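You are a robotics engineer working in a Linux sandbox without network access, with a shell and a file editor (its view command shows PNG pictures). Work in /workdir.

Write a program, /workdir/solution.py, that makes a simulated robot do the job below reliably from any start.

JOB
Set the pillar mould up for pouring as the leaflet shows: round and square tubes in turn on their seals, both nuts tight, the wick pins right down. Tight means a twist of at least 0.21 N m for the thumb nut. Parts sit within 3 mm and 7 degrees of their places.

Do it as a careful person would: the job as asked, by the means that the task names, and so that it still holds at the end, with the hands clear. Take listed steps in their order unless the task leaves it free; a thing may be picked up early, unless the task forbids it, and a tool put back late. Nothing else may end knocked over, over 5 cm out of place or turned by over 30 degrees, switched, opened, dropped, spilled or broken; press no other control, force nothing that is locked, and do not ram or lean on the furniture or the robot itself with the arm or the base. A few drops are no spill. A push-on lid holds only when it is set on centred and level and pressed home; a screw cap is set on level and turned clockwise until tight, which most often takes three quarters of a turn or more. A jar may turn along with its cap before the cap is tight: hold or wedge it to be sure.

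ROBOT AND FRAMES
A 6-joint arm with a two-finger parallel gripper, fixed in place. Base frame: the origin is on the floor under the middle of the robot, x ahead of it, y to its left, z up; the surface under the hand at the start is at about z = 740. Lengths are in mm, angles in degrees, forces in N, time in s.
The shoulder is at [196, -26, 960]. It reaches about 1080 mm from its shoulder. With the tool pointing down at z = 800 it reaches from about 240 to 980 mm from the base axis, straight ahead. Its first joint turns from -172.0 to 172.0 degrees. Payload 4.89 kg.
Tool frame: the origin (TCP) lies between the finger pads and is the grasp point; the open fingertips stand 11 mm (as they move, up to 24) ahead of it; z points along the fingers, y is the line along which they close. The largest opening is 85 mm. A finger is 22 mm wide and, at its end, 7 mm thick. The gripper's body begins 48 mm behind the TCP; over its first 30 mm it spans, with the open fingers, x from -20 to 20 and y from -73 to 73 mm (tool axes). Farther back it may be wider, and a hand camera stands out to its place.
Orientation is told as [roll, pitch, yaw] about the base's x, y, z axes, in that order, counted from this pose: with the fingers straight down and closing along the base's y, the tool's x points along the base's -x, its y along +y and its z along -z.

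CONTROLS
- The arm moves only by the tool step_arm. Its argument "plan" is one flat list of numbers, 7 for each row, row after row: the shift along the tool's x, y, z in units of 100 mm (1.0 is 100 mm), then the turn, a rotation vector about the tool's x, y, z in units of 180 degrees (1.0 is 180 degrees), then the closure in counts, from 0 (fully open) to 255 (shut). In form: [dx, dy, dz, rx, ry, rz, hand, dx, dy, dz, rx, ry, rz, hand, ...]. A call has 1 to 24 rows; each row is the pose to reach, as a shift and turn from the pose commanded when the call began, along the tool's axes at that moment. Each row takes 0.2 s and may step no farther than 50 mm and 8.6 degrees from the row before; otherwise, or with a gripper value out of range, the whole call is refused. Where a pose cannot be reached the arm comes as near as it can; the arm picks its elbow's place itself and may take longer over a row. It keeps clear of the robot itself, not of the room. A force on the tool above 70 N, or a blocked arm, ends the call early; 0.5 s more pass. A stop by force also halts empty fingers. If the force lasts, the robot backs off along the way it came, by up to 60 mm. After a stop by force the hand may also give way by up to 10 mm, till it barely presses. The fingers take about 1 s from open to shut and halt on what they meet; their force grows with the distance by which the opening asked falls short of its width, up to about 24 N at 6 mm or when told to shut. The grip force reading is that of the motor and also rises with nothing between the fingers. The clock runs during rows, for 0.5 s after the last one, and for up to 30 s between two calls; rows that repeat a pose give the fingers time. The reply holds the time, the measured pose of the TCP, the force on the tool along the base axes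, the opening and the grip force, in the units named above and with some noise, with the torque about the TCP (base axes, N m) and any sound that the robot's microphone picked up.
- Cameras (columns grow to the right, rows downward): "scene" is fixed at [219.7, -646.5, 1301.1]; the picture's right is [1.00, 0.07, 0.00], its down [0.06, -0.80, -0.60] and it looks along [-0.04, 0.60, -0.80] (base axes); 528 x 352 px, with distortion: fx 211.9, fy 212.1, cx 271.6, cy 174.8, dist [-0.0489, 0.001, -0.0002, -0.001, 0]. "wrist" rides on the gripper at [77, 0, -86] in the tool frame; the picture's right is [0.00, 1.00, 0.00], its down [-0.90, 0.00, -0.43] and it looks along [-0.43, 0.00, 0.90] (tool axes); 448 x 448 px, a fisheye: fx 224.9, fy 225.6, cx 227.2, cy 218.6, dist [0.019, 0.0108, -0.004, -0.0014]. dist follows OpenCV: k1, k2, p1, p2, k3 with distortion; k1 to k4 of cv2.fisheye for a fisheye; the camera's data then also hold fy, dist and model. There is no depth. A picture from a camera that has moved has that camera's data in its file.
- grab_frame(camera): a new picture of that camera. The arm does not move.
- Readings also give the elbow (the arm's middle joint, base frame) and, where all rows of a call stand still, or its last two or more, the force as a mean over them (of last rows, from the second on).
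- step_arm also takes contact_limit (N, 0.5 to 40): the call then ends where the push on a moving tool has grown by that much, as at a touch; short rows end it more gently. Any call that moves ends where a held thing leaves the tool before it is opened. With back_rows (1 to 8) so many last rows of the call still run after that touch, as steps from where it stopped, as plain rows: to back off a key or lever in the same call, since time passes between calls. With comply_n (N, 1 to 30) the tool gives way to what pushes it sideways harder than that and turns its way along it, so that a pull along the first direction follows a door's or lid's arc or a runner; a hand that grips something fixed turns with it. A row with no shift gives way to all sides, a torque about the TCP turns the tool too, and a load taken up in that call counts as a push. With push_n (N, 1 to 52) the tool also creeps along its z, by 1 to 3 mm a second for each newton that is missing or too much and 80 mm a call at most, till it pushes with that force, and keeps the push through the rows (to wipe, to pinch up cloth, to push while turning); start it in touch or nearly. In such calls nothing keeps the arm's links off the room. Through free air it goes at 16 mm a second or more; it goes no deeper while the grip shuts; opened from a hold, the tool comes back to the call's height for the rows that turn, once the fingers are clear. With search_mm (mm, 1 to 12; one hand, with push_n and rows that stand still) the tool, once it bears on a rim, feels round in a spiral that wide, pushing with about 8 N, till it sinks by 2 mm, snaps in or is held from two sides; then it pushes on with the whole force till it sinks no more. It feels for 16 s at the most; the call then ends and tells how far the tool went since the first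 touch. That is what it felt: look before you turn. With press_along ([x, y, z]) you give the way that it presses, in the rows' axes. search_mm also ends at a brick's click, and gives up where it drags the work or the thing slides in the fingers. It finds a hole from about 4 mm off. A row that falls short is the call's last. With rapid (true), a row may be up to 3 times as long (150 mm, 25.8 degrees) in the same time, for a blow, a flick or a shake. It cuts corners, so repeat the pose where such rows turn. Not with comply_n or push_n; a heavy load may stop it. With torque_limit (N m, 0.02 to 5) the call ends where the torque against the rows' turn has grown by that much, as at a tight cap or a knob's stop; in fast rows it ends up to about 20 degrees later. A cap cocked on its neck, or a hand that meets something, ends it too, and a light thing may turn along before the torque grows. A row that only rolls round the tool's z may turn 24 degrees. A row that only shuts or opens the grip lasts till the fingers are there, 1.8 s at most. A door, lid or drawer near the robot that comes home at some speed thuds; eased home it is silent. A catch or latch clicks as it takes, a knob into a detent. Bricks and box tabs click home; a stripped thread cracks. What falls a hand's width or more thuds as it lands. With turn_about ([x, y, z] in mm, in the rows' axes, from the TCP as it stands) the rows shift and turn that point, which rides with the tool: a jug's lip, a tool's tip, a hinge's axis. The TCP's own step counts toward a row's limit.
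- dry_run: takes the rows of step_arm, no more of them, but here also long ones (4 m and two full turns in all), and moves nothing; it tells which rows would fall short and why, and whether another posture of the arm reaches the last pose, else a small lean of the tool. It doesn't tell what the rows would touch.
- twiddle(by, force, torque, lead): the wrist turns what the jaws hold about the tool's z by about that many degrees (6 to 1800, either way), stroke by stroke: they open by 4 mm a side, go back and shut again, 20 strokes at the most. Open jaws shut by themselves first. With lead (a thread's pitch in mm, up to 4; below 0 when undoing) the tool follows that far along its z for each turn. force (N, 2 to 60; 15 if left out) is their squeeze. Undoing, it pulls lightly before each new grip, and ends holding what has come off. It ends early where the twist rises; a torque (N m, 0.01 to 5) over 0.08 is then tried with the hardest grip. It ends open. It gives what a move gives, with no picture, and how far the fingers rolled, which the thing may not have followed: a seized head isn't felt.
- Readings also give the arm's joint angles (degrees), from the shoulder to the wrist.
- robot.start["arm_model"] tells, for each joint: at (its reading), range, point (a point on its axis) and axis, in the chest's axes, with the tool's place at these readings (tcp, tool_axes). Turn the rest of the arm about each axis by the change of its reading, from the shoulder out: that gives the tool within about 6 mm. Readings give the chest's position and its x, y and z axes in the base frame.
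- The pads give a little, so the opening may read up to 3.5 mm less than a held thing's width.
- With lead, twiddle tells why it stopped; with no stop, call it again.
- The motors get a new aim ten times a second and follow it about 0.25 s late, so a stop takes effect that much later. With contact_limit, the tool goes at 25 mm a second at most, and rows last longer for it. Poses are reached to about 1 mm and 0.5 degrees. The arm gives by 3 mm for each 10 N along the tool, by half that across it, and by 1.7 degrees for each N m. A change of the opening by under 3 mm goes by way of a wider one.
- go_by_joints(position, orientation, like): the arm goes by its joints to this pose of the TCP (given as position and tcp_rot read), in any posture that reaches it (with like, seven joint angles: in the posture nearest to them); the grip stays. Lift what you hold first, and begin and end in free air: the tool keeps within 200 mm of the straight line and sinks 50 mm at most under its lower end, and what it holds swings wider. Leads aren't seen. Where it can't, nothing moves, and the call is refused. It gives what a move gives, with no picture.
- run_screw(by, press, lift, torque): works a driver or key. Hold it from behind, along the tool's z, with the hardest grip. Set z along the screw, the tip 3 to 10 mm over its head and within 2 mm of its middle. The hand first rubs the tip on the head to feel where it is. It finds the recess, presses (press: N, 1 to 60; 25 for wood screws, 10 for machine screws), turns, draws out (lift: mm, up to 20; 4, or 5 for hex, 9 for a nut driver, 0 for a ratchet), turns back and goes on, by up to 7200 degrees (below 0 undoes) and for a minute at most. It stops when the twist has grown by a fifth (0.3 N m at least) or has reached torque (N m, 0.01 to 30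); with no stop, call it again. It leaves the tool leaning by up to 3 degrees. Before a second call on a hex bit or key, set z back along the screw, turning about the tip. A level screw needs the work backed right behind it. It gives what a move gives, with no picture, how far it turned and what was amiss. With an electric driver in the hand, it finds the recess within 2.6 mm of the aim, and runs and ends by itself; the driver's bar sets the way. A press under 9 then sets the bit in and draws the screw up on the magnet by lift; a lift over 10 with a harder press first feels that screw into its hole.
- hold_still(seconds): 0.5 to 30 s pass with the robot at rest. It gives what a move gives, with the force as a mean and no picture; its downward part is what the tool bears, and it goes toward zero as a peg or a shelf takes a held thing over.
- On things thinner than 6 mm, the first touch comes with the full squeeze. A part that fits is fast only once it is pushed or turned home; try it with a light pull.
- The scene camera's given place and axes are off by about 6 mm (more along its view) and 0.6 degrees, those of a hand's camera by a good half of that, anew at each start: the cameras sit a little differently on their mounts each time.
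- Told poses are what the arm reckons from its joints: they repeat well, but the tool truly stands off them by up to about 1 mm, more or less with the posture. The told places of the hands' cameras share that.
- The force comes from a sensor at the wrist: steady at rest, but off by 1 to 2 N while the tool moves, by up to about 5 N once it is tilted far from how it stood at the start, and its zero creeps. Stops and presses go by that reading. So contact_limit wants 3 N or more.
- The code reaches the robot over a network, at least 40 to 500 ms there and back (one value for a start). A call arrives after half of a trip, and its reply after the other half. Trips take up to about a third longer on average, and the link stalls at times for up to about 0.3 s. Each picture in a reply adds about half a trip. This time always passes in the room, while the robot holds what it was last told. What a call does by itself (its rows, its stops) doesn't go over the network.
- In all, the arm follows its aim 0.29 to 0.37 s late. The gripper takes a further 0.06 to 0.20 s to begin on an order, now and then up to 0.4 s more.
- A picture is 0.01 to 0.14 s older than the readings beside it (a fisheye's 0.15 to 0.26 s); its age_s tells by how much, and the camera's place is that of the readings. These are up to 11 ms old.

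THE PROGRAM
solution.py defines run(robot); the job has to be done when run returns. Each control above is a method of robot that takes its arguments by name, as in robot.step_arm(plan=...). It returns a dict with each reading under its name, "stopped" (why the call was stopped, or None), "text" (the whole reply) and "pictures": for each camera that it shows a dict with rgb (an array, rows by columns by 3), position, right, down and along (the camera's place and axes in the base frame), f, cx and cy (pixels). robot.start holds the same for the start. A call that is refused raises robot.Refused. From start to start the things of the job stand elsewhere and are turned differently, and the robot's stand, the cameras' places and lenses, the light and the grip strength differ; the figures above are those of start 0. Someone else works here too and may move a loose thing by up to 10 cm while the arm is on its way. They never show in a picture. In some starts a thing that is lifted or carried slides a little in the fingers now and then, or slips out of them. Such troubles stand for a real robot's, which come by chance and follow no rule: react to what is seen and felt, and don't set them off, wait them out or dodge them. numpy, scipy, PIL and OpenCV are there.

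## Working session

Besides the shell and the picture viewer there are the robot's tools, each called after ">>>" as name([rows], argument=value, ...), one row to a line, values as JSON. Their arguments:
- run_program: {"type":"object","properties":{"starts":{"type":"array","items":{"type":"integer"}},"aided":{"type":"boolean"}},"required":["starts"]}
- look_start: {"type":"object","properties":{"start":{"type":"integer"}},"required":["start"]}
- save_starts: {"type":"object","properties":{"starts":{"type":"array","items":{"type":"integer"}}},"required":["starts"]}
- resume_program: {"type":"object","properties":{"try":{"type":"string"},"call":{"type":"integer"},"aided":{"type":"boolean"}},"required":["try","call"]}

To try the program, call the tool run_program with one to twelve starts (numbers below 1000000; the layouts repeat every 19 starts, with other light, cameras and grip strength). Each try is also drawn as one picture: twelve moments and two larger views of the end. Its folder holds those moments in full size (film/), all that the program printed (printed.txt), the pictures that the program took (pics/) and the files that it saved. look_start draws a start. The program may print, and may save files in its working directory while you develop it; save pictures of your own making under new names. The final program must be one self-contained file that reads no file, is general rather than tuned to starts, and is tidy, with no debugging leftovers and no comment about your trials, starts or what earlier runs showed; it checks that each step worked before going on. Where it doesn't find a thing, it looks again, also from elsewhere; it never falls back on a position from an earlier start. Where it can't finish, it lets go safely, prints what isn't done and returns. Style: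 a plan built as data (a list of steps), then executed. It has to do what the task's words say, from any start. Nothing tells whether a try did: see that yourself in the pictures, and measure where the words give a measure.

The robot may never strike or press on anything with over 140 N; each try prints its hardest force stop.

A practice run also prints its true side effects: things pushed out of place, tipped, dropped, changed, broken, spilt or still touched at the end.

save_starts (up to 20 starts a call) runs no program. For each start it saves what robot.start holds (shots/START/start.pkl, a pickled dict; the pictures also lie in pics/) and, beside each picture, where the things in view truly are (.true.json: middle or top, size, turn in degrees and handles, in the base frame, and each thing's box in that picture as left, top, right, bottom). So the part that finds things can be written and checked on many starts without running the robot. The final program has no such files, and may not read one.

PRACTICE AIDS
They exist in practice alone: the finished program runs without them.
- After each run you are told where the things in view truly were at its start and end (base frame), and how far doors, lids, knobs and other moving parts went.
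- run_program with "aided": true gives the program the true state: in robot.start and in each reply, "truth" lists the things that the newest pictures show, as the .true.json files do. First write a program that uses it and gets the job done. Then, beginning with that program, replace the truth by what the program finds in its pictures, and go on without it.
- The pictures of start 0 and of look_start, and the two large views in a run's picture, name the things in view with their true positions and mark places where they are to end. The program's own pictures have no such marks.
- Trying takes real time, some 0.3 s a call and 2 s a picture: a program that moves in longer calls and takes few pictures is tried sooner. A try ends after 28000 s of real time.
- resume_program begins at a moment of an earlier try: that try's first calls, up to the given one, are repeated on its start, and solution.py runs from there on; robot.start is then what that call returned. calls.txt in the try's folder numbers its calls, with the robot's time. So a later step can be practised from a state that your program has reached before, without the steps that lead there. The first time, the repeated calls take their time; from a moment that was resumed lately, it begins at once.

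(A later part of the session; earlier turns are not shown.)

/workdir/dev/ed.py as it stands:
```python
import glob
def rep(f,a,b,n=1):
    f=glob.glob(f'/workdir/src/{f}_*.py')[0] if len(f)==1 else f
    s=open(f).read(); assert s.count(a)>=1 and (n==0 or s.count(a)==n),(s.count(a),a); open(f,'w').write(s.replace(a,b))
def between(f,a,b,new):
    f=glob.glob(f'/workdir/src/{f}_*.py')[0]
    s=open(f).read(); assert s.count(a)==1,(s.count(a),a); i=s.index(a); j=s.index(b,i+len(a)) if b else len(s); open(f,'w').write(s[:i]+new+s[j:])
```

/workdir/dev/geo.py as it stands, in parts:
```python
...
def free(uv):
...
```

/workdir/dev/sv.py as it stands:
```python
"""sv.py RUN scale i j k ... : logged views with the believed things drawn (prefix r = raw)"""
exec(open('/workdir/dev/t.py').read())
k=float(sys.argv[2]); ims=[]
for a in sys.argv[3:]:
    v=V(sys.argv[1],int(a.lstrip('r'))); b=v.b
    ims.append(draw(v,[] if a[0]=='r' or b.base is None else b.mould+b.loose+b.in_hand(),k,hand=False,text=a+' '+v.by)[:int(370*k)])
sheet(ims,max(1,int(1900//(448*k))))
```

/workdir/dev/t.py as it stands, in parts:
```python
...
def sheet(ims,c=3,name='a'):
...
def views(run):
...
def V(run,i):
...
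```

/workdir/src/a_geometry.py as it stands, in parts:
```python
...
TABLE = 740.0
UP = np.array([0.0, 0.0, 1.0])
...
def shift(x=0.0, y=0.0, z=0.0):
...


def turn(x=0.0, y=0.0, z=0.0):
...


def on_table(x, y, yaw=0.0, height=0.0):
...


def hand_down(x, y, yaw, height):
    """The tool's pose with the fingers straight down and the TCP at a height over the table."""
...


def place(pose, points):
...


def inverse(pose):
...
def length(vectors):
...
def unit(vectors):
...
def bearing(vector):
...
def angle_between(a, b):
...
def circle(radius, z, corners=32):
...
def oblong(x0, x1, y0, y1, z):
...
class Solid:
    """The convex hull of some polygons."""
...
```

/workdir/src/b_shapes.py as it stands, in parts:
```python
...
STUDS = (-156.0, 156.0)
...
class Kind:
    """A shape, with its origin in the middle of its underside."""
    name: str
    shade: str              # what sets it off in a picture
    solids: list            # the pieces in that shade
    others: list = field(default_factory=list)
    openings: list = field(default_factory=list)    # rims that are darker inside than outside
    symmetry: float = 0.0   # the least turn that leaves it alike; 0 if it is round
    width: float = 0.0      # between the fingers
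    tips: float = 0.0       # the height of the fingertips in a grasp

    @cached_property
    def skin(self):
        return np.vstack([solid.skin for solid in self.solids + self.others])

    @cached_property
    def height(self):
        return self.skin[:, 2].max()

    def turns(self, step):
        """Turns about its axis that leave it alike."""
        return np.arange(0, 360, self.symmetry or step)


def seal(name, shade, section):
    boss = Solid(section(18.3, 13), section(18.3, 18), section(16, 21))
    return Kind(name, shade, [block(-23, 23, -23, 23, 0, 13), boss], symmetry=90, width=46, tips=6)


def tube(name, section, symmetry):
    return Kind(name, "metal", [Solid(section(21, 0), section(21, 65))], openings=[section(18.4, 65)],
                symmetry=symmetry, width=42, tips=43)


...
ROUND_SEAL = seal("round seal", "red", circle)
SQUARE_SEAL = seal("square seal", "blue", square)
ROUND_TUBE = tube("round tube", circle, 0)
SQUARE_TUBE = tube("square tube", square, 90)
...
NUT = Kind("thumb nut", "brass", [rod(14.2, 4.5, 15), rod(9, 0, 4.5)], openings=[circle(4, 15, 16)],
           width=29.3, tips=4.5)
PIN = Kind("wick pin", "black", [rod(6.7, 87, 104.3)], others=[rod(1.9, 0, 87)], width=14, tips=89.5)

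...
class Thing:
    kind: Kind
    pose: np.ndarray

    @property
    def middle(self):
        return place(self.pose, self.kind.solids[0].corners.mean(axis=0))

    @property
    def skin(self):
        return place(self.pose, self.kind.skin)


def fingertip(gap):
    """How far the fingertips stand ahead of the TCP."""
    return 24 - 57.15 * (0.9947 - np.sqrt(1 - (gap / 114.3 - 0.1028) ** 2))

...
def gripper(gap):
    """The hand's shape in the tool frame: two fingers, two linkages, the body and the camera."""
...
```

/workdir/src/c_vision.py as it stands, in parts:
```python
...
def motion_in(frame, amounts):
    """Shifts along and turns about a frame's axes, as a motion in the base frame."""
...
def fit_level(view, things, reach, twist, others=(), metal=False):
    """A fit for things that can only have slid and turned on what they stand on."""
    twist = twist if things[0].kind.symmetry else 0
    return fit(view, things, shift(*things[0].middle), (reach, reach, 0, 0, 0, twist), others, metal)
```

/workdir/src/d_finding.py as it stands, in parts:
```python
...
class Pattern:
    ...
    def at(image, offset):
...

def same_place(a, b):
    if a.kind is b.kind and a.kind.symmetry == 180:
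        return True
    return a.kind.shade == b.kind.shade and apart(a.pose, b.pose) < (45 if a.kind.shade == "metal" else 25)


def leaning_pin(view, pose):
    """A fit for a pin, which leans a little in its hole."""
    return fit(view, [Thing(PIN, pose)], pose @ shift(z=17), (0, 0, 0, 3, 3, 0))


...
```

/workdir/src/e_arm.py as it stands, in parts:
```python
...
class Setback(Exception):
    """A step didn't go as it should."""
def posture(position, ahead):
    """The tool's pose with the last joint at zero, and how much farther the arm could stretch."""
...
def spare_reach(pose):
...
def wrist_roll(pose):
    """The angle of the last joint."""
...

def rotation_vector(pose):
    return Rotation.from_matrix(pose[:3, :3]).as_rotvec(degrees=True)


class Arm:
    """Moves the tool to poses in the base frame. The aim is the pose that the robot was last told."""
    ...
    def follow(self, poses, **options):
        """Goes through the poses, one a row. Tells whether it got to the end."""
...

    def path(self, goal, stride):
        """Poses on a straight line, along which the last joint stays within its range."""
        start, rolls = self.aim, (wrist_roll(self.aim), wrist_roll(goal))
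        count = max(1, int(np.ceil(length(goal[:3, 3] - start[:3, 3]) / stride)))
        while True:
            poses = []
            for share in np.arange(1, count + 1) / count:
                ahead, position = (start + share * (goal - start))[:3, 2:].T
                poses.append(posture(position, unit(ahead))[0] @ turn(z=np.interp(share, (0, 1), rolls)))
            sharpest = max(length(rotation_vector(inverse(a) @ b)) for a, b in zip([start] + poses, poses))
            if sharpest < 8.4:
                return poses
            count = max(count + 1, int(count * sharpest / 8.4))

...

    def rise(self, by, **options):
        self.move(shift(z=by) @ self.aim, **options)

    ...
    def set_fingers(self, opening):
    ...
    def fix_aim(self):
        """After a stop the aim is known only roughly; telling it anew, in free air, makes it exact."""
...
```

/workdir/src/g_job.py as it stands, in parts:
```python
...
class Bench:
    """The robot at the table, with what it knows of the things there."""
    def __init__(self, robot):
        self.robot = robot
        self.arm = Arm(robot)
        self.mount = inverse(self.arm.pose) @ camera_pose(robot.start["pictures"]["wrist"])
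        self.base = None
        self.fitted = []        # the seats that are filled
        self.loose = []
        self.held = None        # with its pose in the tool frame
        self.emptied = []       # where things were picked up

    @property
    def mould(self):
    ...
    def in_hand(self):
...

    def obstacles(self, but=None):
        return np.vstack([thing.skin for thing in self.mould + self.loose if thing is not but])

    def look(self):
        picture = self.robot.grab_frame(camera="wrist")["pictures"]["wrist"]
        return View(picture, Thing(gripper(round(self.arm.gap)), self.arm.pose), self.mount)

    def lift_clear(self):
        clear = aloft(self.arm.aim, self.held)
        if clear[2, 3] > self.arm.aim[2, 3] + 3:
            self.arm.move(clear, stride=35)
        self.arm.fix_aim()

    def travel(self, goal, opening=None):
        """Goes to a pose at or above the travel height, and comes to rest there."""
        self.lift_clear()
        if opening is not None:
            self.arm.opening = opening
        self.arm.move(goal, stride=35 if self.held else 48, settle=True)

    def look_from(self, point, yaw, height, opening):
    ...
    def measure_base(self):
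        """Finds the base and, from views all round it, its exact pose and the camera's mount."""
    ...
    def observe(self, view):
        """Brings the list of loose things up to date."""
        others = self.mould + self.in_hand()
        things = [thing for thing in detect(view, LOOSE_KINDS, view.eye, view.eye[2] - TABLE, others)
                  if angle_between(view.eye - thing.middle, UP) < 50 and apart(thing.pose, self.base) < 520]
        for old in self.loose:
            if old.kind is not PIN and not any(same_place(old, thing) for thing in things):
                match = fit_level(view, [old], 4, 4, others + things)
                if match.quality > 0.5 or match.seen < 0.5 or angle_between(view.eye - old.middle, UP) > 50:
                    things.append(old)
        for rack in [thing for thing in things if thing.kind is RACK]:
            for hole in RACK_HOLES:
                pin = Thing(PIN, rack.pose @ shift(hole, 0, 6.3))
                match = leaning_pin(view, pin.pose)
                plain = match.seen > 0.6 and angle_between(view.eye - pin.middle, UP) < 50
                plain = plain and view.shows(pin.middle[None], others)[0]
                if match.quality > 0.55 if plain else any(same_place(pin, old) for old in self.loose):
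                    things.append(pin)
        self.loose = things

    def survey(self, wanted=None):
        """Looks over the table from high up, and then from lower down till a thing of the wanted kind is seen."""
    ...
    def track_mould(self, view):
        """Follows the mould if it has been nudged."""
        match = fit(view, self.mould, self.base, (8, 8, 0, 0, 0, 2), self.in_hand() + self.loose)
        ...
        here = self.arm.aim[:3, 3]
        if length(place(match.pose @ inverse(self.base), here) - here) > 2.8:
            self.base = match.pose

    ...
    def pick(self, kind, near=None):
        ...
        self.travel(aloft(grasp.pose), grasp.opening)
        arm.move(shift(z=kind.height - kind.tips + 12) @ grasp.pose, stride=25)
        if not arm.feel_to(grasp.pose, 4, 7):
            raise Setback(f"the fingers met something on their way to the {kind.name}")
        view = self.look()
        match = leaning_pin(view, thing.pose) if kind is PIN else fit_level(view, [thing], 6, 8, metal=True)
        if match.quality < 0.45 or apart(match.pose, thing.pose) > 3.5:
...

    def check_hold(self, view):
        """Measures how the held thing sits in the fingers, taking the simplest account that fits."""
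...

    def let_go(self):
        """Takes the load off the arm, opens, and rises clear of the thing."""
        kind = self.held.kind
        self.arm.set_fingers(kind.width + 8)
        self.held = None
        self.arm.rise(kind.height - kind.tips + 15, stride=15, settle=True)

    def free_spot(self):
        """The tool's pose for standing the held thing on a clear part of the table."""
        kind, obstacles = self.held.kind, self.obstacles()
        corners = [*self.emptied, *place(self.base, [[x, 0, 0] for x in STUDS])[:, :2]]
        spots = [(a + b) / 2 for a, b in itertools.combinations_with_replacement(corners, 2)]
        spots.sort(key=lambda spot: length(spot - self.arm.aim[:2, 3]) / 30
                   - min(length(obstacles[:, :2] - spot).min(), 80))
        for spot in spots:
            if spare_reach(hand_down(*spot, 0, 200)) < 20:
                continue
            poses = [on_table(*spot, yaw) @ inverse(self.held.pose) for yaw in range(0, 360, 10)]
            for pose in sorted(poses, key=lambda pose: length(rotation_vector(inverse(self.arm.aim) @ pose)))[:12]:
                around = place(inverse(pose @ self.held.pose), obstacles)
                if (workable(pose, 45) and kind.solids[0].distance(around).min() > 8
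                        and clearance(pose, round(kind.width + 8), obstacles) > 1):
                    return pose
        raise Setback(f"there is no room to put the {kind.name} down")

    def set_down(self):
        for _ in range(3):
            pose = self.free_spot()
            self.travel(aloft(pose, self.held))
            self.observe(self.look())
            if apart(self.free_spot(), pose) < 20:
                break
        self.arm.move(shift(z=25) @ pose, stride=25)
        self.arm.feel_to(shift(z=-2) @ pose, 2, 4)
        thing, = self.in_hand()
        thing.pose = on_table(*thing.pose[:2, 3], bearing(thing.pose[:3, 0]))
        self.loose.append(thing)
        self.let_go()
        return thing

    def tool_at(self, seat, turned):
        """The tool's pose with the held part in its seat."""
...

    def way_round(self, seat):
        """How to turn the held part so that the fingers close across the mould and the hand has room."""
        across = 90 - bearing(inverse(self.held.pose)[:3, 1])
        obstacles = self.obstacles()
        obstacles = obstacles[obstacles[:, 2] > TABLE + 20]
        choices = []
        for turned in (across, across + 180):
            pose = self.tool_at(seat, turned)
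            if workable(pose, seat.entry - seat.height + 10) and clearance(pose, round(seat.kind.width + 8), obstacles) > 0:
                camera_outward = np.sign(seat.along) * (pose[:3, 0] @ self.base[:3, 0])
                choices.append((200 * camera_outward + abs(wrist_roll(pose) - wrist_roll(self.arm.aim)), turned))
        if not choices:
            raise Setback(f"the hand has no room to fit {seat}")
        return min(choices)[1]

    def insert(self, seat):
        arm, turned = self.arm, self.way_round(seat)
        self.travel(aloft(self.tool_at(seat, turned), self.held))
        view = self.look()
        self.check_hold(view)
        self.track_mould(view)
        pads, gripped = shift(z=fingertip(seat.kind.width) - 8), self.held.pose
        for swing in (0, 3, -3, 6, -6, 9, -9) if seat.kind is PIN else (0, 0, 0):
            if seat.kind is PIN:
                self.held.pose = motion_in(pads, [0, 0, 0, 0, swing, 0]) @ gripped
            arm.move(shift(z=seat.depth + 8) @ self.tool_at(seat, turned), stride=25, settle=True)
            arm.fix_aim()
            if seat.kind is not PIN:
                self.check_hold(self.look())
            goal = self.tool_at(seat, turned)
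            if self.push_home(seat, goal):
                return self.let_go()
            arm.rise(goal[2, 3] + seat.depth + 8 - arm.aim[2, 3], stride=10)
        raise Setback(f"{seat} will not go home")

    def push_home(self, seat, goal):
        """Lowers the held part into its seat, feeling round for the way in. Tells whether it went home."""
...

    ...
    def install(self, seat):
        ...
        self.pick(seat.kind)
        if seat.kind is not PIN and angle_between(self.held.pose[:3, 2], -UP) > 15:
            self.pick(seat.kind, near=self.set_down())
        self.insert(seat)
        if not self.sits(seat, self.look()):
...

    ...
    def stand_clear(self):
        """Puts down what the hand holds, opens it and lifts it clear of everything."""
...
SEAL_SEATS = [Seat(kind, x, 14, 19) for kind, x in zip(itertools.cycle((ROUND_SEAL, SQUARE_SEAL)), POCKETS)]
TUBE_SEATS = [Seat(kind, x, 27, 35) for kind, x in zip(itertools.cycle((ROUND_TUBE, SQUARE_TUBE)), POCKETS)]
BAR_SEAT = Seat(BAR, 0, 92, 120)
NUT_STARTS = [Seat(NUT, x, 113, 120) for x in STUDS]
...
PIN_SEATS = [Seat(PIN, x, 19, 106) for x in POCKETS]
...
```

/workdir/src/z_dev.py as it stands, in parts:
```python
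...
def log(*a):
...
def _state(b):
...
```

```bash
cd /workdir && cp -r src src_015 && cat > /tmp/e.py <<'EOF'
exec(open('/workdir/dev/ed.py').read())
# shapes
rep('b','''    tips: float = 0.0       # the height of the fingertips in a grasp
''','''    tips: float = 0.0       # the height of the fingertips in a grasp
    tumbles: tuple = ()     # the tilts about its y axis at which it may lie after a fall
''')
rep('b','''        return np.arange(0, 360, self.symmetry or step)
''','''        return np.arange(0, 360, self.symmetry or step)

    def resting(self, tilt):
        """Its pose when it rests at a tilt on a level surface, with its main piece over the origin."""
        pose = turn(y=tilt) @ shift(z=-self.solids[0].corners[:, 2].mean())
        return shift(z=-place(pose, self.skin)[:, 2].min()) @ pose
''')
rep('b','symmetry=90, width=46, tips=6)','symmetry=90, width=46, tips=6,\n                tumbles=(90, 180))')
rep('b','width=42, tips=43)','width=42, tips=43, tumbles=(90,))')
rep('b','width=29.3, tips=4.5)','width=29.3, tips=4.5, tumbles=(90, 180))')
rep('b','width=14, tips=89.5)','''width=14, tips=89.5,
           tumbles=(86,))
LEAFLET_SPACE = Solid(oblong(-280, 200, -360, -215, 70), oblong(-280, 200, -360, -355, 265))''')
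rep('b','''    @property
    def skin(self):
        return place(self.pose, self.kind.skin)
''','''    @property
    def skin(self):
        return place(self.pose, self.kind.skin)

    @property
    def tilt(self):
        return angle_between(self.pose[:3, 2], UP)

    @property
    def lying(self):
        return 45 < self.tilt < 135
''')
rep('c','twist if things[0].kind.symmetry else 0','twist if things[0].kind.symmetry or things[0].lying else 0')
# arm
rep('e','''def rotation_vector(pose):
    return Rotation.from_matrix(pose[:3, :3]).as_rotvec(degrees=True)
''','''def wrist_joints(pose):
    """The middles of the wrist's two knuckles and of the forearm's end."""
    return place(posture(pose[:3, 3], pose[:3, 2])[0], [[0, 0, -242], [100, 0, -242]] * 2)[[0, 1, 1]] - np.outer(
        [0, 0, 134], unit(np.cross(UP, pose[:3, 3])))


def rotation_vector(pose):
    return Rotation.from_matrix(pose[:3, :3]).as_rotvec(degrees=True)


def path(start, goal, stride):
    """Poses on a straight line, along which the last joint stays within its range."""
    rolls = wrist_roll(start), wrist_roll(goal)
    count = max(1, int(np.ceil(length(goal[:3, 3] - start[:3, 3]) / stride)))
    while True:
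        poses = []
        for share in np.arange(1, count + 1) / count:
            ahead, position = (start + share * (goal - start))[:3, 2:].T
            poses.append(posture(position, unit(ahead))[0] @ turn(z=np.interp(share, (0, 1), rolls)))
        sharpest = max(length(rotation_vector(inverse(a) @ b)) for a, b in zip([start] + poses, poses))
        if sharpest < 8.4:
            return poses
        count = max(count + 1, int(count * sharpest / 8.4))
''')
between('e','def wrist_joints(pose):','def rotation_vector','''def wrist_joints(pose):
    """The middles of the wrist's two knuckles and of the forearm's end."""
    knuckles = place(posture(pose[:3, 3], pose[:3, 2])[0], [[0, 0, -242], [100, 0, -242]])
    return np.vstack([knuckles, knuckles[1] + 134 * unit(np.cross(knuckles[0], UP))])


''')
between('e','    def path(self, goal, stride):','    def rise(','''    def trace(self, poses):
        if not self.follow(poses):
            raise Setback(self.reply["stopped"] or "the arm fell short of its goal")

    def move(self, goal, stride=45, settle=False):
        self.trace(path(self.aim, goal, stride) + [goal] * settle)

    def feel_to(self, goal, stride, force):
        """Moves till it touches something. Tells whether the way was free."""
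        return self.follow(path(self.aim, goal, stride), contact_limit=force)

''')
EOF
python3 /tmp/e.py; cat > src/f_grasp.py <<'EOF'
# ---------------------------------------------------------------- choosing how to hold and carry things

TRAVEL_HEIGHT = 135     # over the table; all that stands on it is lower
CLUTTER_HEIGHT = 34     # of the small things on the table that don't belong to the job
LEANS = (0, 10, -10, 20, -20, 30, -30, 38, -38, 46, -46, 54, -54, 60, -60)


@dataclass
class Grasp:
    thing: Thing
    pose: np.ndarray
    opening: int
    merit: float


def slant(tool, thing):
    """The angle between the hand's axis and the thing's; 0 for a grasp from its top."""
    return angle_between(-tool[:3, 2], thing.pose[:3, 2])


def clearance(pose, gap, obstacles):
    """The room that the hand and the wrist have, to some points and to the table."""
    hand, joints = gripper(gap), wrist_joints(pose)
    near = place(inverse(pose), obstacles[length(obstacles - pose[:3, 3]) < 250])
    rooms = [place(pose, solid.corners)[:, 2].min() - TABLE - 4 for solid in hand.solids[2:] + hand.others]
    rooms += [solid.distance(near).min() for solid in hand.solids + hand.others if len(near)]
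    rooms += [min(joint[2] - TABLE - 20, length(obstacles - joint).min()) - 62 for joint in joints]
    return min(rooms)


def aloft(pose):
    """The pose above this one at which the empty hand can travel, drawn in if out of reach."""
    return within_reach(shift(z=TABLE + TRAVEL_HEIGHT - place(pose, gripper(20).skin)[:, 2].min()) @ pose)


def within_reach(pose):
    while spare_reach(pose) < 0:
        pose = shift(*-2 * unit(pose[:2, 3])) @ pose
    return pose


def workable(pose, lift):
    """Whether the arm can take the pose and rise from it."""
    return (min(spare_reach(pose), spare_reach(shift(z=lift) @ pose)) > 0
            and abs(wrist_roll(pose)) < Arm.ROLL_LIMIT and length(wrist_joints(pose)[0, :2]) > 330)


def off_table(pose, gap):
    """The tool's pose, raised if the fingertips would touch the table."""
    lowest = place(pose, gripper(round(gap)).solids[0].corners)[:, 2].min()
    return shift(z=max(0, TABLE + 1.5 - lowest)) @ pose


def grasp_pose(thing, yaw, lean):
    """The fingers close along a level line, and the hand leans about that line."""
    kind = thing.kind
    pads = place(thing.pose, [0, 0, min(kind.tips + 11, kind.height - 7) if thing.lying else kind.tips + 11])
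    level = shift(*pads) @ turn(z=bearing(thing.pose[:3, 1]) - 90 + yaw)
    return off_table(level @ turn(y=180 + lean) @ shift(z=11 - fingertip(kind.width)), kind.width)


def best_grasp(thing, obstacles, hand):
    """The grasp with room for the hand that comes most nearly from the thing's top, or None."""
    options = []
    either_end = [Thing(thing.kind, thing.pose @ shift(z=thing.kind.height) @ turn(y=180))]
    for taken in [thing] + either_end * (thing.lying and thing.kind.shade == "metal"):
        for yaw, lean in itertools.product((0, 180) if thing.lying else thing.kind.turns(15), LEANS):
            pose = grasp_pose(taken, yaw, lean)
            camera_outward = unit(pose[:2, 3]) @ pose[:2, 0]
            cost = 0.3 * slant(pose, taken) + 0.01 * abs(wrist_roll(pose) - wrist_roll(hand)) + 4 * max(camera_outward, 0)
            options += [Grasp(taken, pose, round(thing.kind.width + spare), -cost - extra)
                        for spare, extra in ((16, 0), (8, 3))]
    best = None
    for grasp in sorted(options, key=lambda grasp: -grasp.merit):
        if best and grasp.merit <= best.merit:
            break
        room = clearance(grasp.pose, grasp.opening, obstacles) if workable(grasp.pose, 45) else 0
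        grasp.merit += min(room - 8, 0)
        if room > 1 and (not best or grasp.merit > best.merit):
            best = grasp
    return best


class Relief:
    """The heights of the things on the table, each made wider by a margin."""
    CELL, SPAN = 2, 1300

    def __init__(self, obstacles):
        heights = np.full((2 * self.SPAN // self.CELL,) * 2, TABLE + CLUTTER_HEIGHT, np.float32)
        np.maximum.at(heights, self.cells(obstacles), obstacles[:, 2])
        self.heights = cv2.dilate(heights, cv2.getStructuringElement(cv2.MORPH_ELLIPSE, (9, 9)))

    def cells(self, points):
        return tuple(((points[:, :2] + self.SPAN) // self.CELL).astype(int).T)

    def lift(self, points):
        """How far the points have to rise, or may sink, to pass just over everything."""
        return (self.heights[self.cells(points)] + 6 - points[:, 2]).max()


def low_route(start, goal, held, obstacles, stride=15):
    """A way for the held thing that keeps low, so that it can't fall far: round tall things rather than over them."""
    relief, load = Relief(obstacles), np.vstack([held.skin, gripper(round(held.kind.width)).skin])
    load = load[load[:, 2] > -150]
    level = shift(z=start[2, 3] - goal[2, 3]) @ goal
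    routes = []
    detours = [(0, 0)] + list(itertools.product((70, 120, 190), range(0, 360, 30)))
    for (distance, direction), turned in itertools.product(detours, (goal, start)):
        via = shift(*level[:3, 3] - turned[:3, 3] + place(turn(z=direction), [distance, 0, 0])) @ turned
        if not workable(via, 0) and not np.allclose(via, level):
            continue
        poses = [start] + path(start, via, stride) + path(via, level, stride)
        lifts = ndimage.maximum_filter1d([relief.lift(place(pose, load)) for pose in poses], 3)
        poses = [shift(z=lift) @ pose for lift, pose in zip(lifts, poses)]
        drops = np.array([place(pose, held.skin)[:, 2].min() - TABLE for pose in poses])
        routes.append(((drops ** 2).sum() * (1 if min(map(spare_reach, poses)) > 0 else 100), poses))
    poses = [start] + [within_reach(pose) for pose in min(routes, key=lambda route: route[0])[1]] + [goal]
    return [pose for a, b in zip(poses, poses[1:]) for pose in path(a, b, stride + 2)]


EOF
cat > /tmp/e.py <<'EOF'
exec(open('/workdir/dev/ed.py').read())
rep('g','''        self.emptied = []       # where things were picked up
''','''        self.emptied = []       # where things were picked up
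        self.fallen = set()     # the kinds of which one has slipped out of the fingers
''')
rep('g','if thing is not but])','if not (but and same_place(thing, but))])')
rep('g','clear = aloft(self.arm.aim, self.held)','clear = aloft(self.arm.aim)')
rep('g','''        """Goes to a pose at or above the travel height, and comes to rest there."""''','''        """Takes the empty hand to a pose at or above the travel height."""''')
rep('g','''stride=35 if self.held else 48, settle=True)
''','''stride=48, settle=True)

    def carry(self, goal):
        self.arm.trace(low_route(self.arm.aim, goal, self.held, self.obstacles()) + [goal])
        self.arm.fix_aim()
''')
rep('g','''        arm.move(shift(z=kind.height - kind.tips + 12) @ grasp.pose, stride=25)
        if not arm.feel_to(grasp.pose, 4, 7):
''','''        arm.move(shift(z=36) @ grasp.pose, stride=25)
        if not arm.feel_to(grasp.pose, 4, 7) and arm.pose[2, 3] > grasp.pose[2, 3] + 2:
''')
between('g','''        match = leaning_pin(view, thing.pose) if kind is PIN''','''    def check_hold''','''        in_rack = kind is PIN and not thing.lying
        match = leaning_pin(view, thing.pose) if in_rack else fit_level(view, [thing], 6, 8, metal=True)
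        self.loose = [other for other in self.loose if not same_place(other, thing)]
        if match.quality < 0.45 or length(Thing(kind, match.pose).middle - thing.middle) > 4:
            raise Setback(f"the {kind.name} is not between the fingers")
        planned, seen = inverse(grasp.pose) @ thing.pose, inverse(arm.pose) @ match.pose
        arm.set_fingers(0)
        if abs(arm.gap - kind.width) > 4:
            raise Setback(f"the fingers did not close on the {kind.name}")
        squeezed = turn(y=np.clip(rotation_vector(seen @ inverse(planned))[1], -1.5, 1.5)) @ planned
        squeezed[:3, 3] = seen[:3, 3] * [1, 0, 1]
        self.held = Thing(kind, squeezed)
        self.emptied.append(thing.middle[:2])

''')
between('g','''    def let_go(self):''','''    def tool_at''','''    def let_go(self):
        self.arm.set_fingers(self.held.kind.width + 8)
        self.held = None
        self.arm.rise(32, stride=15, settle=True)

    def free_spot(self):
        """Where and how the held thing can be put on the table, as nearly upright as can be, and taken up again."""
        kind, obstacles, hand = self.held.kind, self.obstacles(), self.arm.aim
        corners = [*self.emptied, *place(self.base, [[x, 0, 0] for x in STUDS])[:, :2]]
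        spots = np.unique([np.round((a + b) / 50) * 25 for a, b in itertools.combinations(corners * 2, 2)], axis=0)
        room = np.array([length(obstacles[:, :2] - spot).min() for spot in spots])
        costs = length(spots - hand[:2, 3]) / 30 + length(spots - self.base[:2, 3]) / 10 - np.minimum(room, 80)
        spots = [spot for spot in spots[costs.argsort()] if spare_reach(hand_down(*spot, 0, 200)) > 20][:25]
        for tilt, spot in itertools.product((0, *kind.tumbles)[kind is PIN:], spots):
            facing = bearing(inverse(self.held.pose)[:3, 1]) - 90
            things = [Thing(kind, on_table(*spot, yaw) @ kind.resting(tilt) @ turn(z=side - facing))
                      for yaw in range(0, 360, 20) for side in (0, 180)]
            options = [(thing.pose @ inverse(self.held.pose), thing) for thing in things]
            for pose, thing in sorted(options, key=lambda option: abs(wrist_roll(option[0]) - wrist_roll(hand))
                                      + 2 * angle_between(option[0][:3, 2], hand[:3, 2])):
                pose = off_table(pose, kind.width)
                if angle_between(pose[:3, 2], -UP) > 61 or not workable(pose, 45):
                    continue
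                around = place(inverse(thing.pose), obstacles)
                if (min(solid.distance(around).min() for solid in kind.solids + kind.others) > 12
                        and clearance(pose, round(kind.width + 8), obstacles) > 3):
                    again = best_grasp(thing, obstacles, pose)
                    if again and slant(again.pose, again.thing) < max(tilt - 50, 1):
                        return pose, thing
        raise Setback(f"there is no room to put the {kind.name} down")

    def set_down(self):
        pose, thing = self.free_spot()
        self.carry(shift(z=CLUTTER_HEIGHT + 6) @ pose)
        self.arm.feel_to(shift(z=-3) @ pose, 3, 4)
        self.let_go()
        self.loose.append(thing)
        return thing

''')
between('g','''    def way_round(self, seat):''','''        pads, gripped =''','''    def way_round(self, seat):
        """How to turn the held part so that the hand has room; by choice the fingers close across the mould."""
        across = 90 - bearing(inverse(self.held.pose)[:3, 1])
        choices = []
        for aside in (0, 180, 90, 270) if seat.kind is PIN else (0, 180):
            pose = self.tool_at(seat, across + aside)
            room = clearance(shift(z=4) @ pose, round(seat.kind.width + 8), self.obstacles())
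            if workable(pose, seat.depth + 10) and room > 0:
                turning = abs(wrist_roll(pose) - wrist_roll(self.arm.aim))
                choices.append((turning + 2 * (aside % 180) - 30 * min(room, 5), across + aside))
        if not choices:
            raise Setback(f"the hand has no room to fit {seat}")
        return min(choices)[1]

    def insert(self, seat):
        arm, turned = self.arm, self.way_round(seat)
        self.carry(shift(z=seat.depth + 14) @ self.tool_at(seat, turned))
        view = self.look()
        self.check_hold(view)
        self.track_mould(view)
''')
between('g','''        pads, gripped =''','''    def push_home''','''        pads, gripped = shift(z=fingertip(seat.kind.width) - 8), self.held.pose
        for swing in (3, -3, 6, -6, 9, -9, 0) if seat.kind is PIN else (0, 0, 0):
            goal = self.tool_at(seat, turned)
            if self.push_home(seat, goal):
                return self.let_go()
            arm.rise(goal[2, 3] + seat.depth + 8 - arm.aim[2, 3], stride=10, settle=True)
            arm.fix_aim()
            if seat.kind is PIN:
                self.held.pose = motion_in(pads, [0, 0, 0, 0, swing, 0]) @ gripped
            else:
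                self.check_hold(self.look())
        raise Setback(f"{seat} will not go home")

''')
rep('g','''        if seat.kind is not PIN and angle_between(self.held.pose[:3, 2], -UP) > 15:
            self.pick(seat.kind, near=self.set_down())
''','''        for _ in range(4):
            if slant(np.eye(4), self.held) > (42 if seat.kind is PIN else 15):
                self.pick(seat.kind, near=self.set_down())
''')
rep('g','''        if length(place(match.pose @ inverse(self.base), here) - here) > 2.8:''','''        if match.seen > 0.2 and length(place(match.pose @ inverse(self.base), here) - here) > 2.8:''')
between('d','def same_place','def leaning_pin','''def same_place(a, b):
    if a.kind is b.kind and a.kind.symmetry == 180:
        return True
    return a.kind.shade == b.kind.shade and length(a.middle - b.middle) < (45 if a.kind.shade == "metal" else 25)


''')
EOF
python3 /tmp/e.py; cat > /tmp/c.py <<'EOF'
exec(open('/workdir/dev/t.py').read())
seats=[*SEAL_SEATS,*TUBE_SEATS,BAR_SEAT,*NUT_STARTS,*PIN_SEATS]
ims=[]
for run in ('015_start26','015_start22'):
  R=views(run); im=np.full((800,950,3),255,np.uint8)
  for i,r in enumerate(R[:-1]):
    if r['by']!='pick' or not R[i+1]['state']['held']: continue
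    v=V(run,i); b=V(run,i+1).b; b.arm.aim=b.arm.pose=r['hand']
    def px(p): q=place(inverse(b.base),p); return np.int32(np.c_[q[:,0]+400,400-q[:,1]])
    if not b.fitted:
        for p in px(b.obstacles()): cv2.circle(im,tuple(p),1,(180,180,180),-1)
    seat=seats[len(b.fitted)]; t=time.time()
    if slant(np.eye(4),b.held)>15: goal=shift(z=40)@b.free_spot()[0]
    else: goal=shift(z=seat.depth+14)@b.tool_at(seat,b.way_round(seat))
    t1=time.time(); P=low_route(b.arm.aim,goal,b.held,b.obstacles())
    h=np.array([place(p,b.held.skin)[:,2].min()-740 for p in P])
    print(b.held.kind.name,len(P),'%.1f %.1f s'%(t1-t,time.time()-t1),'max %.0f  n>60: %d'%(h.max(),(h>60).sum()),end='; ')
    for p,hh in zip(px(np.array([place(p,b.held.middle) for p in P])),h): cv2.circle(im,tuple(p),3,(0,0,255) if hh>60 else (255,0,0),-1)
  ims.append(im); print()
sheet(ims,2)
EOF
python3 /tmp/c.py
```

```text
round seal 12 0.0 0.4 s max 40  n>60: 0; square seal 17 0.0 0.5 s max 40  n>60: 0; round seal 14 0.0 0.5 s max 40  n>60: 0; square seal 24 0.0 0.7 s max 41  n>60: 0; round seal 15 0.0 0.4 s max 40  n>60: 0; round tube 21 0.0 0.5 s max 49  n>60: 0; square tube 25 0.0 0.7 s max 49  n>60: 0; round tube 23 0.0 0.6 s max 49  n>60: 0; square tube 38 0.0 0.8 s max 60  n>60: 0; square tube 19 0.0 0.6 s max 49  n>60: 0; round tube 19 0.0 0.5 s max 49  n>60: 0; clamp bar 22 0.0 0.5 s max 134  n>60: 9; thumb nut 20 0.0 0.5 s max 134  n>60: 10; thumb nut 41 0.0 0.8 s max 134  n>60: 10; wick pin 25 0.0 0.6 s max 120  n>60: 8; wick pin 29 0.0 0.6 s max 120  n>60: 8; wick pin 34 0.0 0.7 s max 120  n>60: 8; wick pin 37 0.0 0.7 s max 120  n>60: 8; wick pin 42 0.0 0.8 s max 120  n>60: 8; 
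round seal 21 0.0 0.5 s max 40  n>60: 0; square seal 14 0.0 0.4 s max 40  n>60: 0; round seal 19 0.0 0.6 s max 40  n>60: 0; square seal 25 0.0 0.8 s max 41  n>60: 0; square tube 10 0.0 0.3 s max 40  n>60: 0; round seal 32 0.0 0.5 s max 71  n>60: 5; round tube 37 0.0 0.6 s max 64  n>60: 3; square tube 18 0.0 0.6 s max 49  n>60: 0; round tube 30 0.0 0.7 s max 49  n>60: 0; square tube 37 0.0 0.7 s max 40  n>60: 0; square tube 21 0.0 0.6 s max 49  n>60: 0; round tube 25 0.0 0.5 s max 49  n>60: 0; clamp bar 17 0.0 0.4 s max 134  n>60: 9; thumb nut 16 0.0 0.4 s max 134  n>60: 8; thumb nut 42 0.0 0.7 s max 134  n>60: 13; wick pin 22 0.0 0.5 s max 120  n>60: 8; wick pin 27 0.0 0.5 s max 120  n>60: 8; wick pin 30 0.0 0.6 s max 120  n>60: 8; wick pin 34 0.0 0.7 s max 120  n>60: 8; wick pin 40 0.0 0.7 s max 120  n>60: 8; 
```

View /workdir/v/a.png

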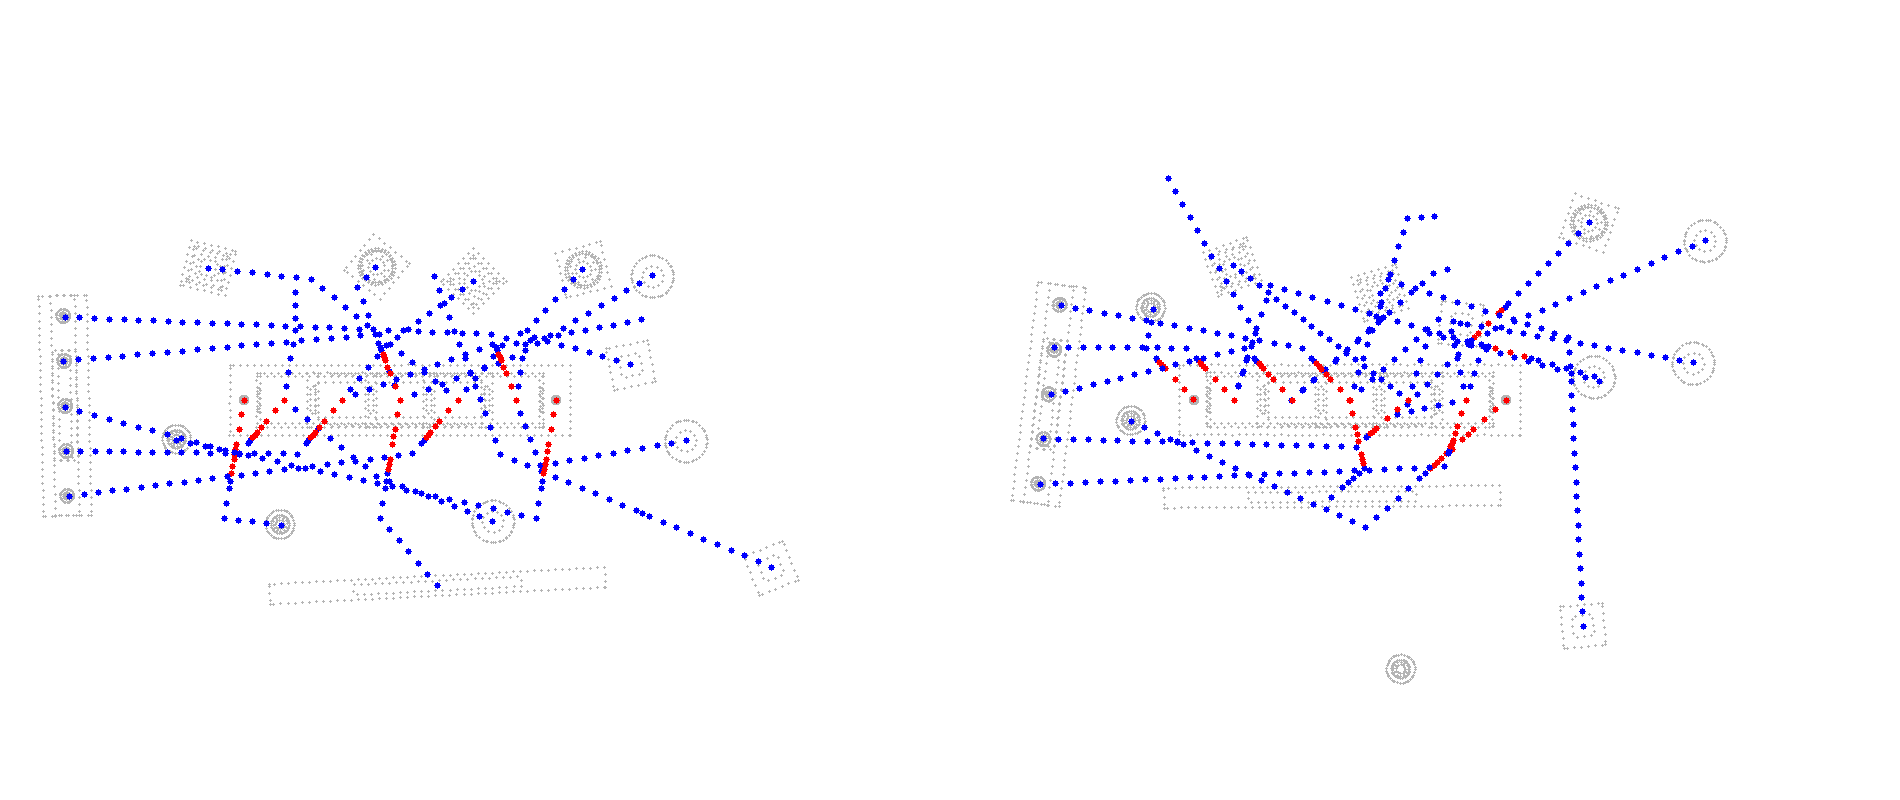

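```bash
cd /workdir && cat > /tmp/e.py <<'EOF'
exec(open('/workdir/dev/ed.py').read())
rep('b','''LEAFLET_SPACE = Solid(oblong(-280, 200, -360, -215, 70), oblong(-280, 200, -360, -355, 265))''',
'''LEAFLET = Kind("room left for the leaflet behind the mould", "dark",
               [Solid(oblong(-280, 180, -360, -215, 70), oblong(-280, 180, -360, -355, 265))])''')
between('g','    def obstacles(self','    def look(self)','''    def obstacles(self, but=None):
        loose = [thing for thing in self.loose if not (but and same_place(thing, but))]
        return np.vstack([thing.skin for thing in self.mould + [Thing(LEAFLET, self.base)] + loose])

''')
rep('g','others = self.mould + self.in_hand()','others = self.mould + self.in_hand() + [Thing(LEAFLET, self.base)]')
between('f','''    poses = [start] + [within_reach''',None,'''    poses = [within_reach(pose) for pose in min(routes, key=lambda route: route[0])[1]]
    poses = [start, poses[0], *poses, poses[-1], goal]
    return [pose for a, b in zip(poses, poses[1:]) for pose in path(a, b, stride + 2)]


''')
EOF
python3 /tmp/e.py; cat > dev/x_lay.py <<'EOF'

def lay(b, kind, take, give, along, aside, yaw, drop):
    global LEANS
    keep = LEANS; LEANS = (take,)
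    for _ in range(3):
        try:
            b.pick(kind)
            p = place(b.base, [along, aside, 0]); best = None
            for dy in (0, 20, -20, 40, -40, 180, 160, 200, 60, -60):
                pose = on_table(p[0], p[1], bearing(p) + yaw + dy) @ turn(y=180 + give)
                low = min(place(pose, b.held.skin)[:, 2].min() - drop, place(pose, gripper(round(kind.width)).skin)[:, 2].min() - 1.5)
                pose = shift(z=TABLE - low) @ pose
                if workable(pose, 45) and clearance(pose, round(kind.width + 8), b.obstacles()) > -3: best = pose; break
            b.carry(shift(z=40) @ best); b.arm.move(best, stride=8, settle=True); b.let_go(); break
        except Setback as e: print(e); LEANS = keep; b.stand_clear(); LEANS = (take,)
    LEANS = keep
def experiment(robot):
    b = Bench(robot); b.measure_base(); b.survey()
    for a in ((ROUND_SEAL, 54, -52, -100, 90, 90, 2), (SQUARE_SEAL, -30, 60, 0, 100, 90, .5), (NUT, 54, -54, -210, 60, -90, 2), (NUT, -30, 60, -220, -30, 70, .5),
              (ROUND_TUBE, 0, 55, 240, 30, -90, 3), (SQUARE_TUBE, 0, 55, 230, -70, -120, 3), (PIN, 0, 0, 80, -70, 0, 46), (PIN, 0, 3, 150, 80, 0, 46)):
        try: lay(b, *a)
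        except Exception as e: print(a[0].name, repr(e)); b.stand_clear()
    b.lift_clear()
    with open('states.pkl', 'ab') as o: pickle.dump((2, b.robot.n, _state(b)), o)
    log('LAID', len(_V))
    for along, aside, yaw, height in [(-200, -40, 0, 300), (230, -20, 0, 300)] + [(al, asd, yw, 170) for yw in (0, 90) for al, asd in ((-210, 0), (-100, 80), (30, 80), (150, 70), (240, 0), (100, -70))]:
        p = place(b.base, [along, aside, 0]); b.look_from(p, bearing(p) + yaw, height, 0)
EOF
python3 dev/build.py extra=dev/x_lay.py
```

```text
1379 lines
```

>>> run_program(starts=[1,5,26], aided=true)

```text
start 1: the program ran to its end; ended at 270 s after 153 calls; force stops 0; side effects: none; picture: runs/016_start1/film.png
truly, at the start (base frame, mm): mould base middle [658.0, -412.0, 800.0], turned -139.0 degrees; round mould seal middle [734.0, -139.0, 750.0], turned -27.0 degrees; round mould tube middle [795.0, -1.0, 772.0], turned 177.0 degrees; wick pin middle [397.0, -591.0, 799.0], turned -134.0 degrees; square mould seal middle [697.0, -227.0, 750.0], turned -8.0 degrees; square mould tube middle [814.0, -191.0, 772.0], turned -136.0 degrees; wick pin middle [427.0, -622.0, 799.0], turned -134.0 degrees; round mould seal middle [612.0, -310.0, 750.0], turned 61.0 degrees; round mould tube middle [884.0, -116.0, 772.0], turned 142.0 degrees; wick pin middle [462.0, -654.0, 799.0], turned -134.0 degrees; square mould seal middle [404.0, -421.0, 750.0], turned -164.0 degrees; square mould tube middle [954.0, -211.0, 772.0], turned -86.0 degrees; wick pin middle [492.0, -685.0, 799.0], turned -134.0 degrees; round mould seal middle [540.0, -268.0, 750.0], turned -116.0 degrees; round mould tube middle [867.0, -270.0, 772.0], turned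 -130.0 degrees; wick pin middle [525.0, -715.0, 799.0], turned -134.0 degrees
truly, at the end (base frame, mm): mould base middle [658.0, -412.0, 800.0], turned -139.0 degrees; round mould seal middle [734.0, -139.0, 750.0], turned -27.0 degrees; round mould tube middle [795.0, -1.0, 772.0], turned 177.0 degrees; wick pin middle [397.0, -591.0, 799.0], turned -134.0 degrees; square mould seal middle [585.0, -350.0, 763.0], turned -119.0 degrees; square mould tube middle [887.0, -297.0, 768.0], turned 90.0 degrees; wick pin middle [820.0, -408.0, 761.0], turned 175.0 degrees; round mould seal middle [519.0, -418.0, 750.0], turned -126.0 degrees; round mould tube middle [884.0, -116.0, 772.0], turned 142.0 degrees; wick pin middle [729.0, -266.0, 753.0], turned 59.0 degrees; square mould seal middle [404.0, -421.0, 750.0], turned -164.0 degrees; square mould tube middle [954.0, -211.0, 772.0], turned -86.0 degrees; wick pin middle [492.0, -685.0, 799.0], turned -134.0 degrees; round mould seal middle [540.0, -268.0, 750.0], turned -116.0 degrees; round mould tube middle [837.0, -266.0, 761.0], turned 2.0 degrees; wick pin middle [525.0, -715.0, 799.0], turned -134.0 degrees
sim 270 real 375 calls 153 views 41

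start 5: the program ran to its end; ended at 362 s after 204 calls; force stops 3, the hardest at 72 N; side effects: none; picture: runs/016_start5/film.png
truly, at the start (base frame, mm): mould base middle [537.0, -330.0, 800.0], turned -131.0 degrees; round mould seal middle [456.0, -139.0, 750.0], turned -49.0 degrees; round mould tube middle [586.0, -19.0, 772.0], turned -148.0 degrees; wick pin middle [246.0, -463.0, 799.0], turned -141.0 degrees; square mould seal middle [514.0, -197.0, 750.0], turned -104.0 degrees; square mould tube middle [665.0, -132.0, 772.0], turned -132.0 degrees; wick pin middle [271.0, -498.0, 799.0], turned -141.0 degrees; round mould seal middle [388.0, -314.0, 750.0], turned -122.0 degrees; round mould tube middle [854.0, -166.0, 772.0], turned -78.0 degrees; wick pin middle [302.0, -533.0, 799.0], turned -141.0 degrees; square mould seal middle [333.0, -388.0, 750.0], turned -160.0 degrees; square mould tube middle [814.0, -253.0, 772.0], turned -59.0 degrees; wick pin middle [327.0, -568.0, 799.0], turned -141.0 degrees; round mould seal middle [420.0, -229.0, 750.0], turned -160.0 degrees; round mould tube middle [672.0, -331.0, 772.0], turned -129.0 degrees; wick pin middle [357.0, -602.0, 799.0], turned -142.0 degrees
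truly, at the end (base frame, mm): mould base middle [537.0, -330.0, 800.0], turned -131.0 degrees; round mould seal middle [456.0, -139.0, 750.0], turned -49.0 degrees; round mould tube middle [577.0, -456.0, 802.0], turned -151.0 degrees; wick pin middle [246.0, -463.0, 799.0], turned -141.0 degrees; square mould seal middle [467.0, -251.0, 753.0], turned -20.0 degrees; square mould tube middle [747.0, -193.0, 761.0], turned 155.0 degrees; wick pin middle [600.0, -129.0, 745.0], turned 86.0 degrees; round mould seal middle [388.0, -347.0, 750.0], turned 30.0 degrees; round mould tube middle [667.0, -345.0, 761.0], turned 49.0 degrees; wick pin middle [618.0, -323.0, 755.0], turned 101.0 degrees; square mould seal middle [332.0, -385.0, 750.0], turned -162.0 degrees; square mould tube middle [814.0, -253.0, 772.0], turned -59.0 degrees; wick pin middle [327.0, -568.0, 799.0], turned -141.0 degrees; round mould seal middle [420.0, -228.0, 750.0], turned -159.0 degrees; round mould tube middle [575.0, -449.0, 761.0], turned -150.0 degrees; wick pin middle [357.0, -602.0, 799.0], turned -142.0 degrees
stopped in row 6: the force on the tool passed its limit at 70 N (the readings are from after the stop); the commanded pose is now the measured one
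stopped in row 6: the force on the tool passed its limit at 72 N (the readings are from after the stop); the commanded pose is now the measured one
stopped in row 6: the force on the tool passed its limit at 70 N (the readings are from after the stop); the commanded pose is now the measured one
sim 362 real 509 calls 204 views 52

start 26: the program ran to its end; ended at 277 s after 159 calls; force stops 0; side effects: none; picture: runs/016_start26/film.png
truly, at the start (base frame, mm): mould base middle [652.0, -367.0, 800.0], turned -140.0 degrees; round mould seal middle [709.0, -150.0, 750.0], turned -35.0 degrees; round mould tube middle [768.0, -111.0, 772.0], turned -130.0 degrees; wick pin middle [340.0, -517.0, 799.0], turned -139.0 degrees; square mould seal middle [633.0, -229.0, 750.0], turned -94.0 degrees; square mould tube middle [807.0, -193.0, 772.0], turned -130.0 degrees; wick pin middle [367.0, -550.0, 799.0], turned -139.0 degrees; round mould seal middle [503.0, -351.0, 750.0], turned 36.0 degrees; round mould tube middle [899.0, -217.0, 772.0], turned 20.0 degrees; wick pin middle [399.0, -584.0, 799.0], turned -139.0 degrees; square mould seal middle [420.0, -387.0, 750.0], turned 26.0 degrees; square mould tube middle [1045.0, -260.0, 772.0], turned 152.0 degrees; wick pin middle [426.0, -618.0, 799.0], turned -139.0 degrees; round mould seal middle [549.0, -280.0, 750.0], turned -89.0 degrees; round mould tube middle [801.0, -402.0, 772.0], turned -147.0 degrees; wick pin middle [457.0, -651.0, 799.0], turned -139.0 degrees
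truly, at the end (base frame, mm): mould base middle [652.0, -367.0, 800.0], turned -140.0 degrees; round mould seal middle [709.0, -150.0, 750.0], turned -35.0 degrees; round mould tube middle [768.0, -111.0, 772.0], turned -130.0 degrees; wick pin middle [340.0, -516.0, 799.0], turned -139.0 degrees; square mould seal middle [616.0, -223.0, 750.0], turned -108.0 degrees; square mould tube middle [902.0, -252.0, 761.0], turned 136.0 degrees; wick pin middle [763.0, -218.0, 745.0], turned -100.0 degrees; round mould seal middle [512.0, -370.0, 750.0], turned -122.0 degrees; round mould tube middle [919.0, -194.0, 772.0], turned 24.0 degrees; wick pin middle [726.0, -350.0, 761.0], turned -138.0 degrees; square mould seal middle [420.0, -387.0, 750.0], turned 26.0 degrees; square mould tube middle [1045.0, -260.0, 772.0], turned 152.0 degrees; wick pin middle [426.0, -618.0, 799.0], turned -139.0 degrees; round mould seal middle [547.0, -279.0, 750.0], turned -89.0 degrees; round mould tube middle [800.0, -400.0, 772.0], turned -147.0 degrees; wick pin middle [457.0, -651.0, 799.0], turned -139.0 degrees
the arm fell short of its goal
square seal Setback('the arm fell short of its goal')
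round tube ValueError('matmul: Input operand 1 does not have enough dimensions (has 0, gufunc core with signature (n?,k),(k,m?)->(n?,m?) requires 1)')
sim 277 real 384 calls 159 views 41
```

```bash
cd /workdir && grep -h -B2 'passed its limit' runs/016_start5/log.txt | sed 's/  */ /g' | cut -c1-170 | head -4; grep -h '{} ' runs/016_start26/log.txt | sed 's/  */ /g' | cut -c1-330 | head; grep LAID runs/016*/log.txt; python3 dev/sv.py 016_start1 1.4 r29 r30 r31 r32 r33 r34 r35 r39 r40
```

```text
 143.7 v20 picked [-0.5 -0. 65.3 0. 0. ] 0.80/0.99 gap 41.5
 149.7 #85 {} [673.6, -129.8, 840.5] F [2.7, -0.5, 7.8] T [0.05, 0.28, 0.11] gap 41.2 j6 7.1 
 151.7 #86 {} [678.4, -133.2, 824.7] F [0.0, 0.4, 6.9] T [-0.12, 0.37, 0.06] gap 41.2 j6 9.1 stops so far: 1, the hardest at 70 N | stopped in row 6: the force on the too
--
 48.7 #33 {} [510.5, -357.6, 820.7] F [-0.9, 0.7, -2.1] T [0.01, -0.13, -0.1] gap 45.9 j6 -128.2 
 80.5 #47 {} [592.4, -289.1, 778.5] F [8.5, 3.4, 27.4] T [0.44, 0.19, -0.16] gap 47.9 j6 -30.4 
 96.3 #53 {} [619.4, -222.9, 806.4] F [0.4, 0.7, -0.7] T [-0.12, 0.0, -0.09] gap 54.1 j6 -16.2 
 111.3 #63 {} [553.0, -395.6, 813.9] F [0.7, 0.4, 2.1] T [0.24, -0.19, -0.11] gap 29.7 j6 -16.2 
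 123.7 #66 {} [452.0, -454.6, 788.8] F [1.2, 1.7, 2.6] T [0.16, -0.09, -0.09] gap 37.6 j6 59.3 
 125.1 #67 {} [451.8, -454.2, 820.3] F [0.7, 1.1, 1.4] T [0.08, -0.09, -0.1] gap 37.6 j6 59.3 
 128.0 #69 {} [499.5, -537.2, 901.6] F [0.7, 1.4, -0.1] T [-0.18, 0.09, -0.11] gap 44.6 j6 -34.4 
 131.3 #71 {} [499.6, -536.0, 901.8] F [0.2, 1.2, 0.5] T [-0.14, 0.05, -0.09] gap 44.6 j6 -34.3 
 146.2 #78 {} [501.3, -530.1, 763.2] F [-0.3, 1.3, 2.0] T [-0.05, -0.39, 0.11] gap 29.7 j6 -32.1 
runs/016_start1/log.txt: 238.3 LAID 27
runs/016_start26/log.txt: 247.2 LAID 27
runs/016_start5/log.txt: 330.9 LAID 38
```

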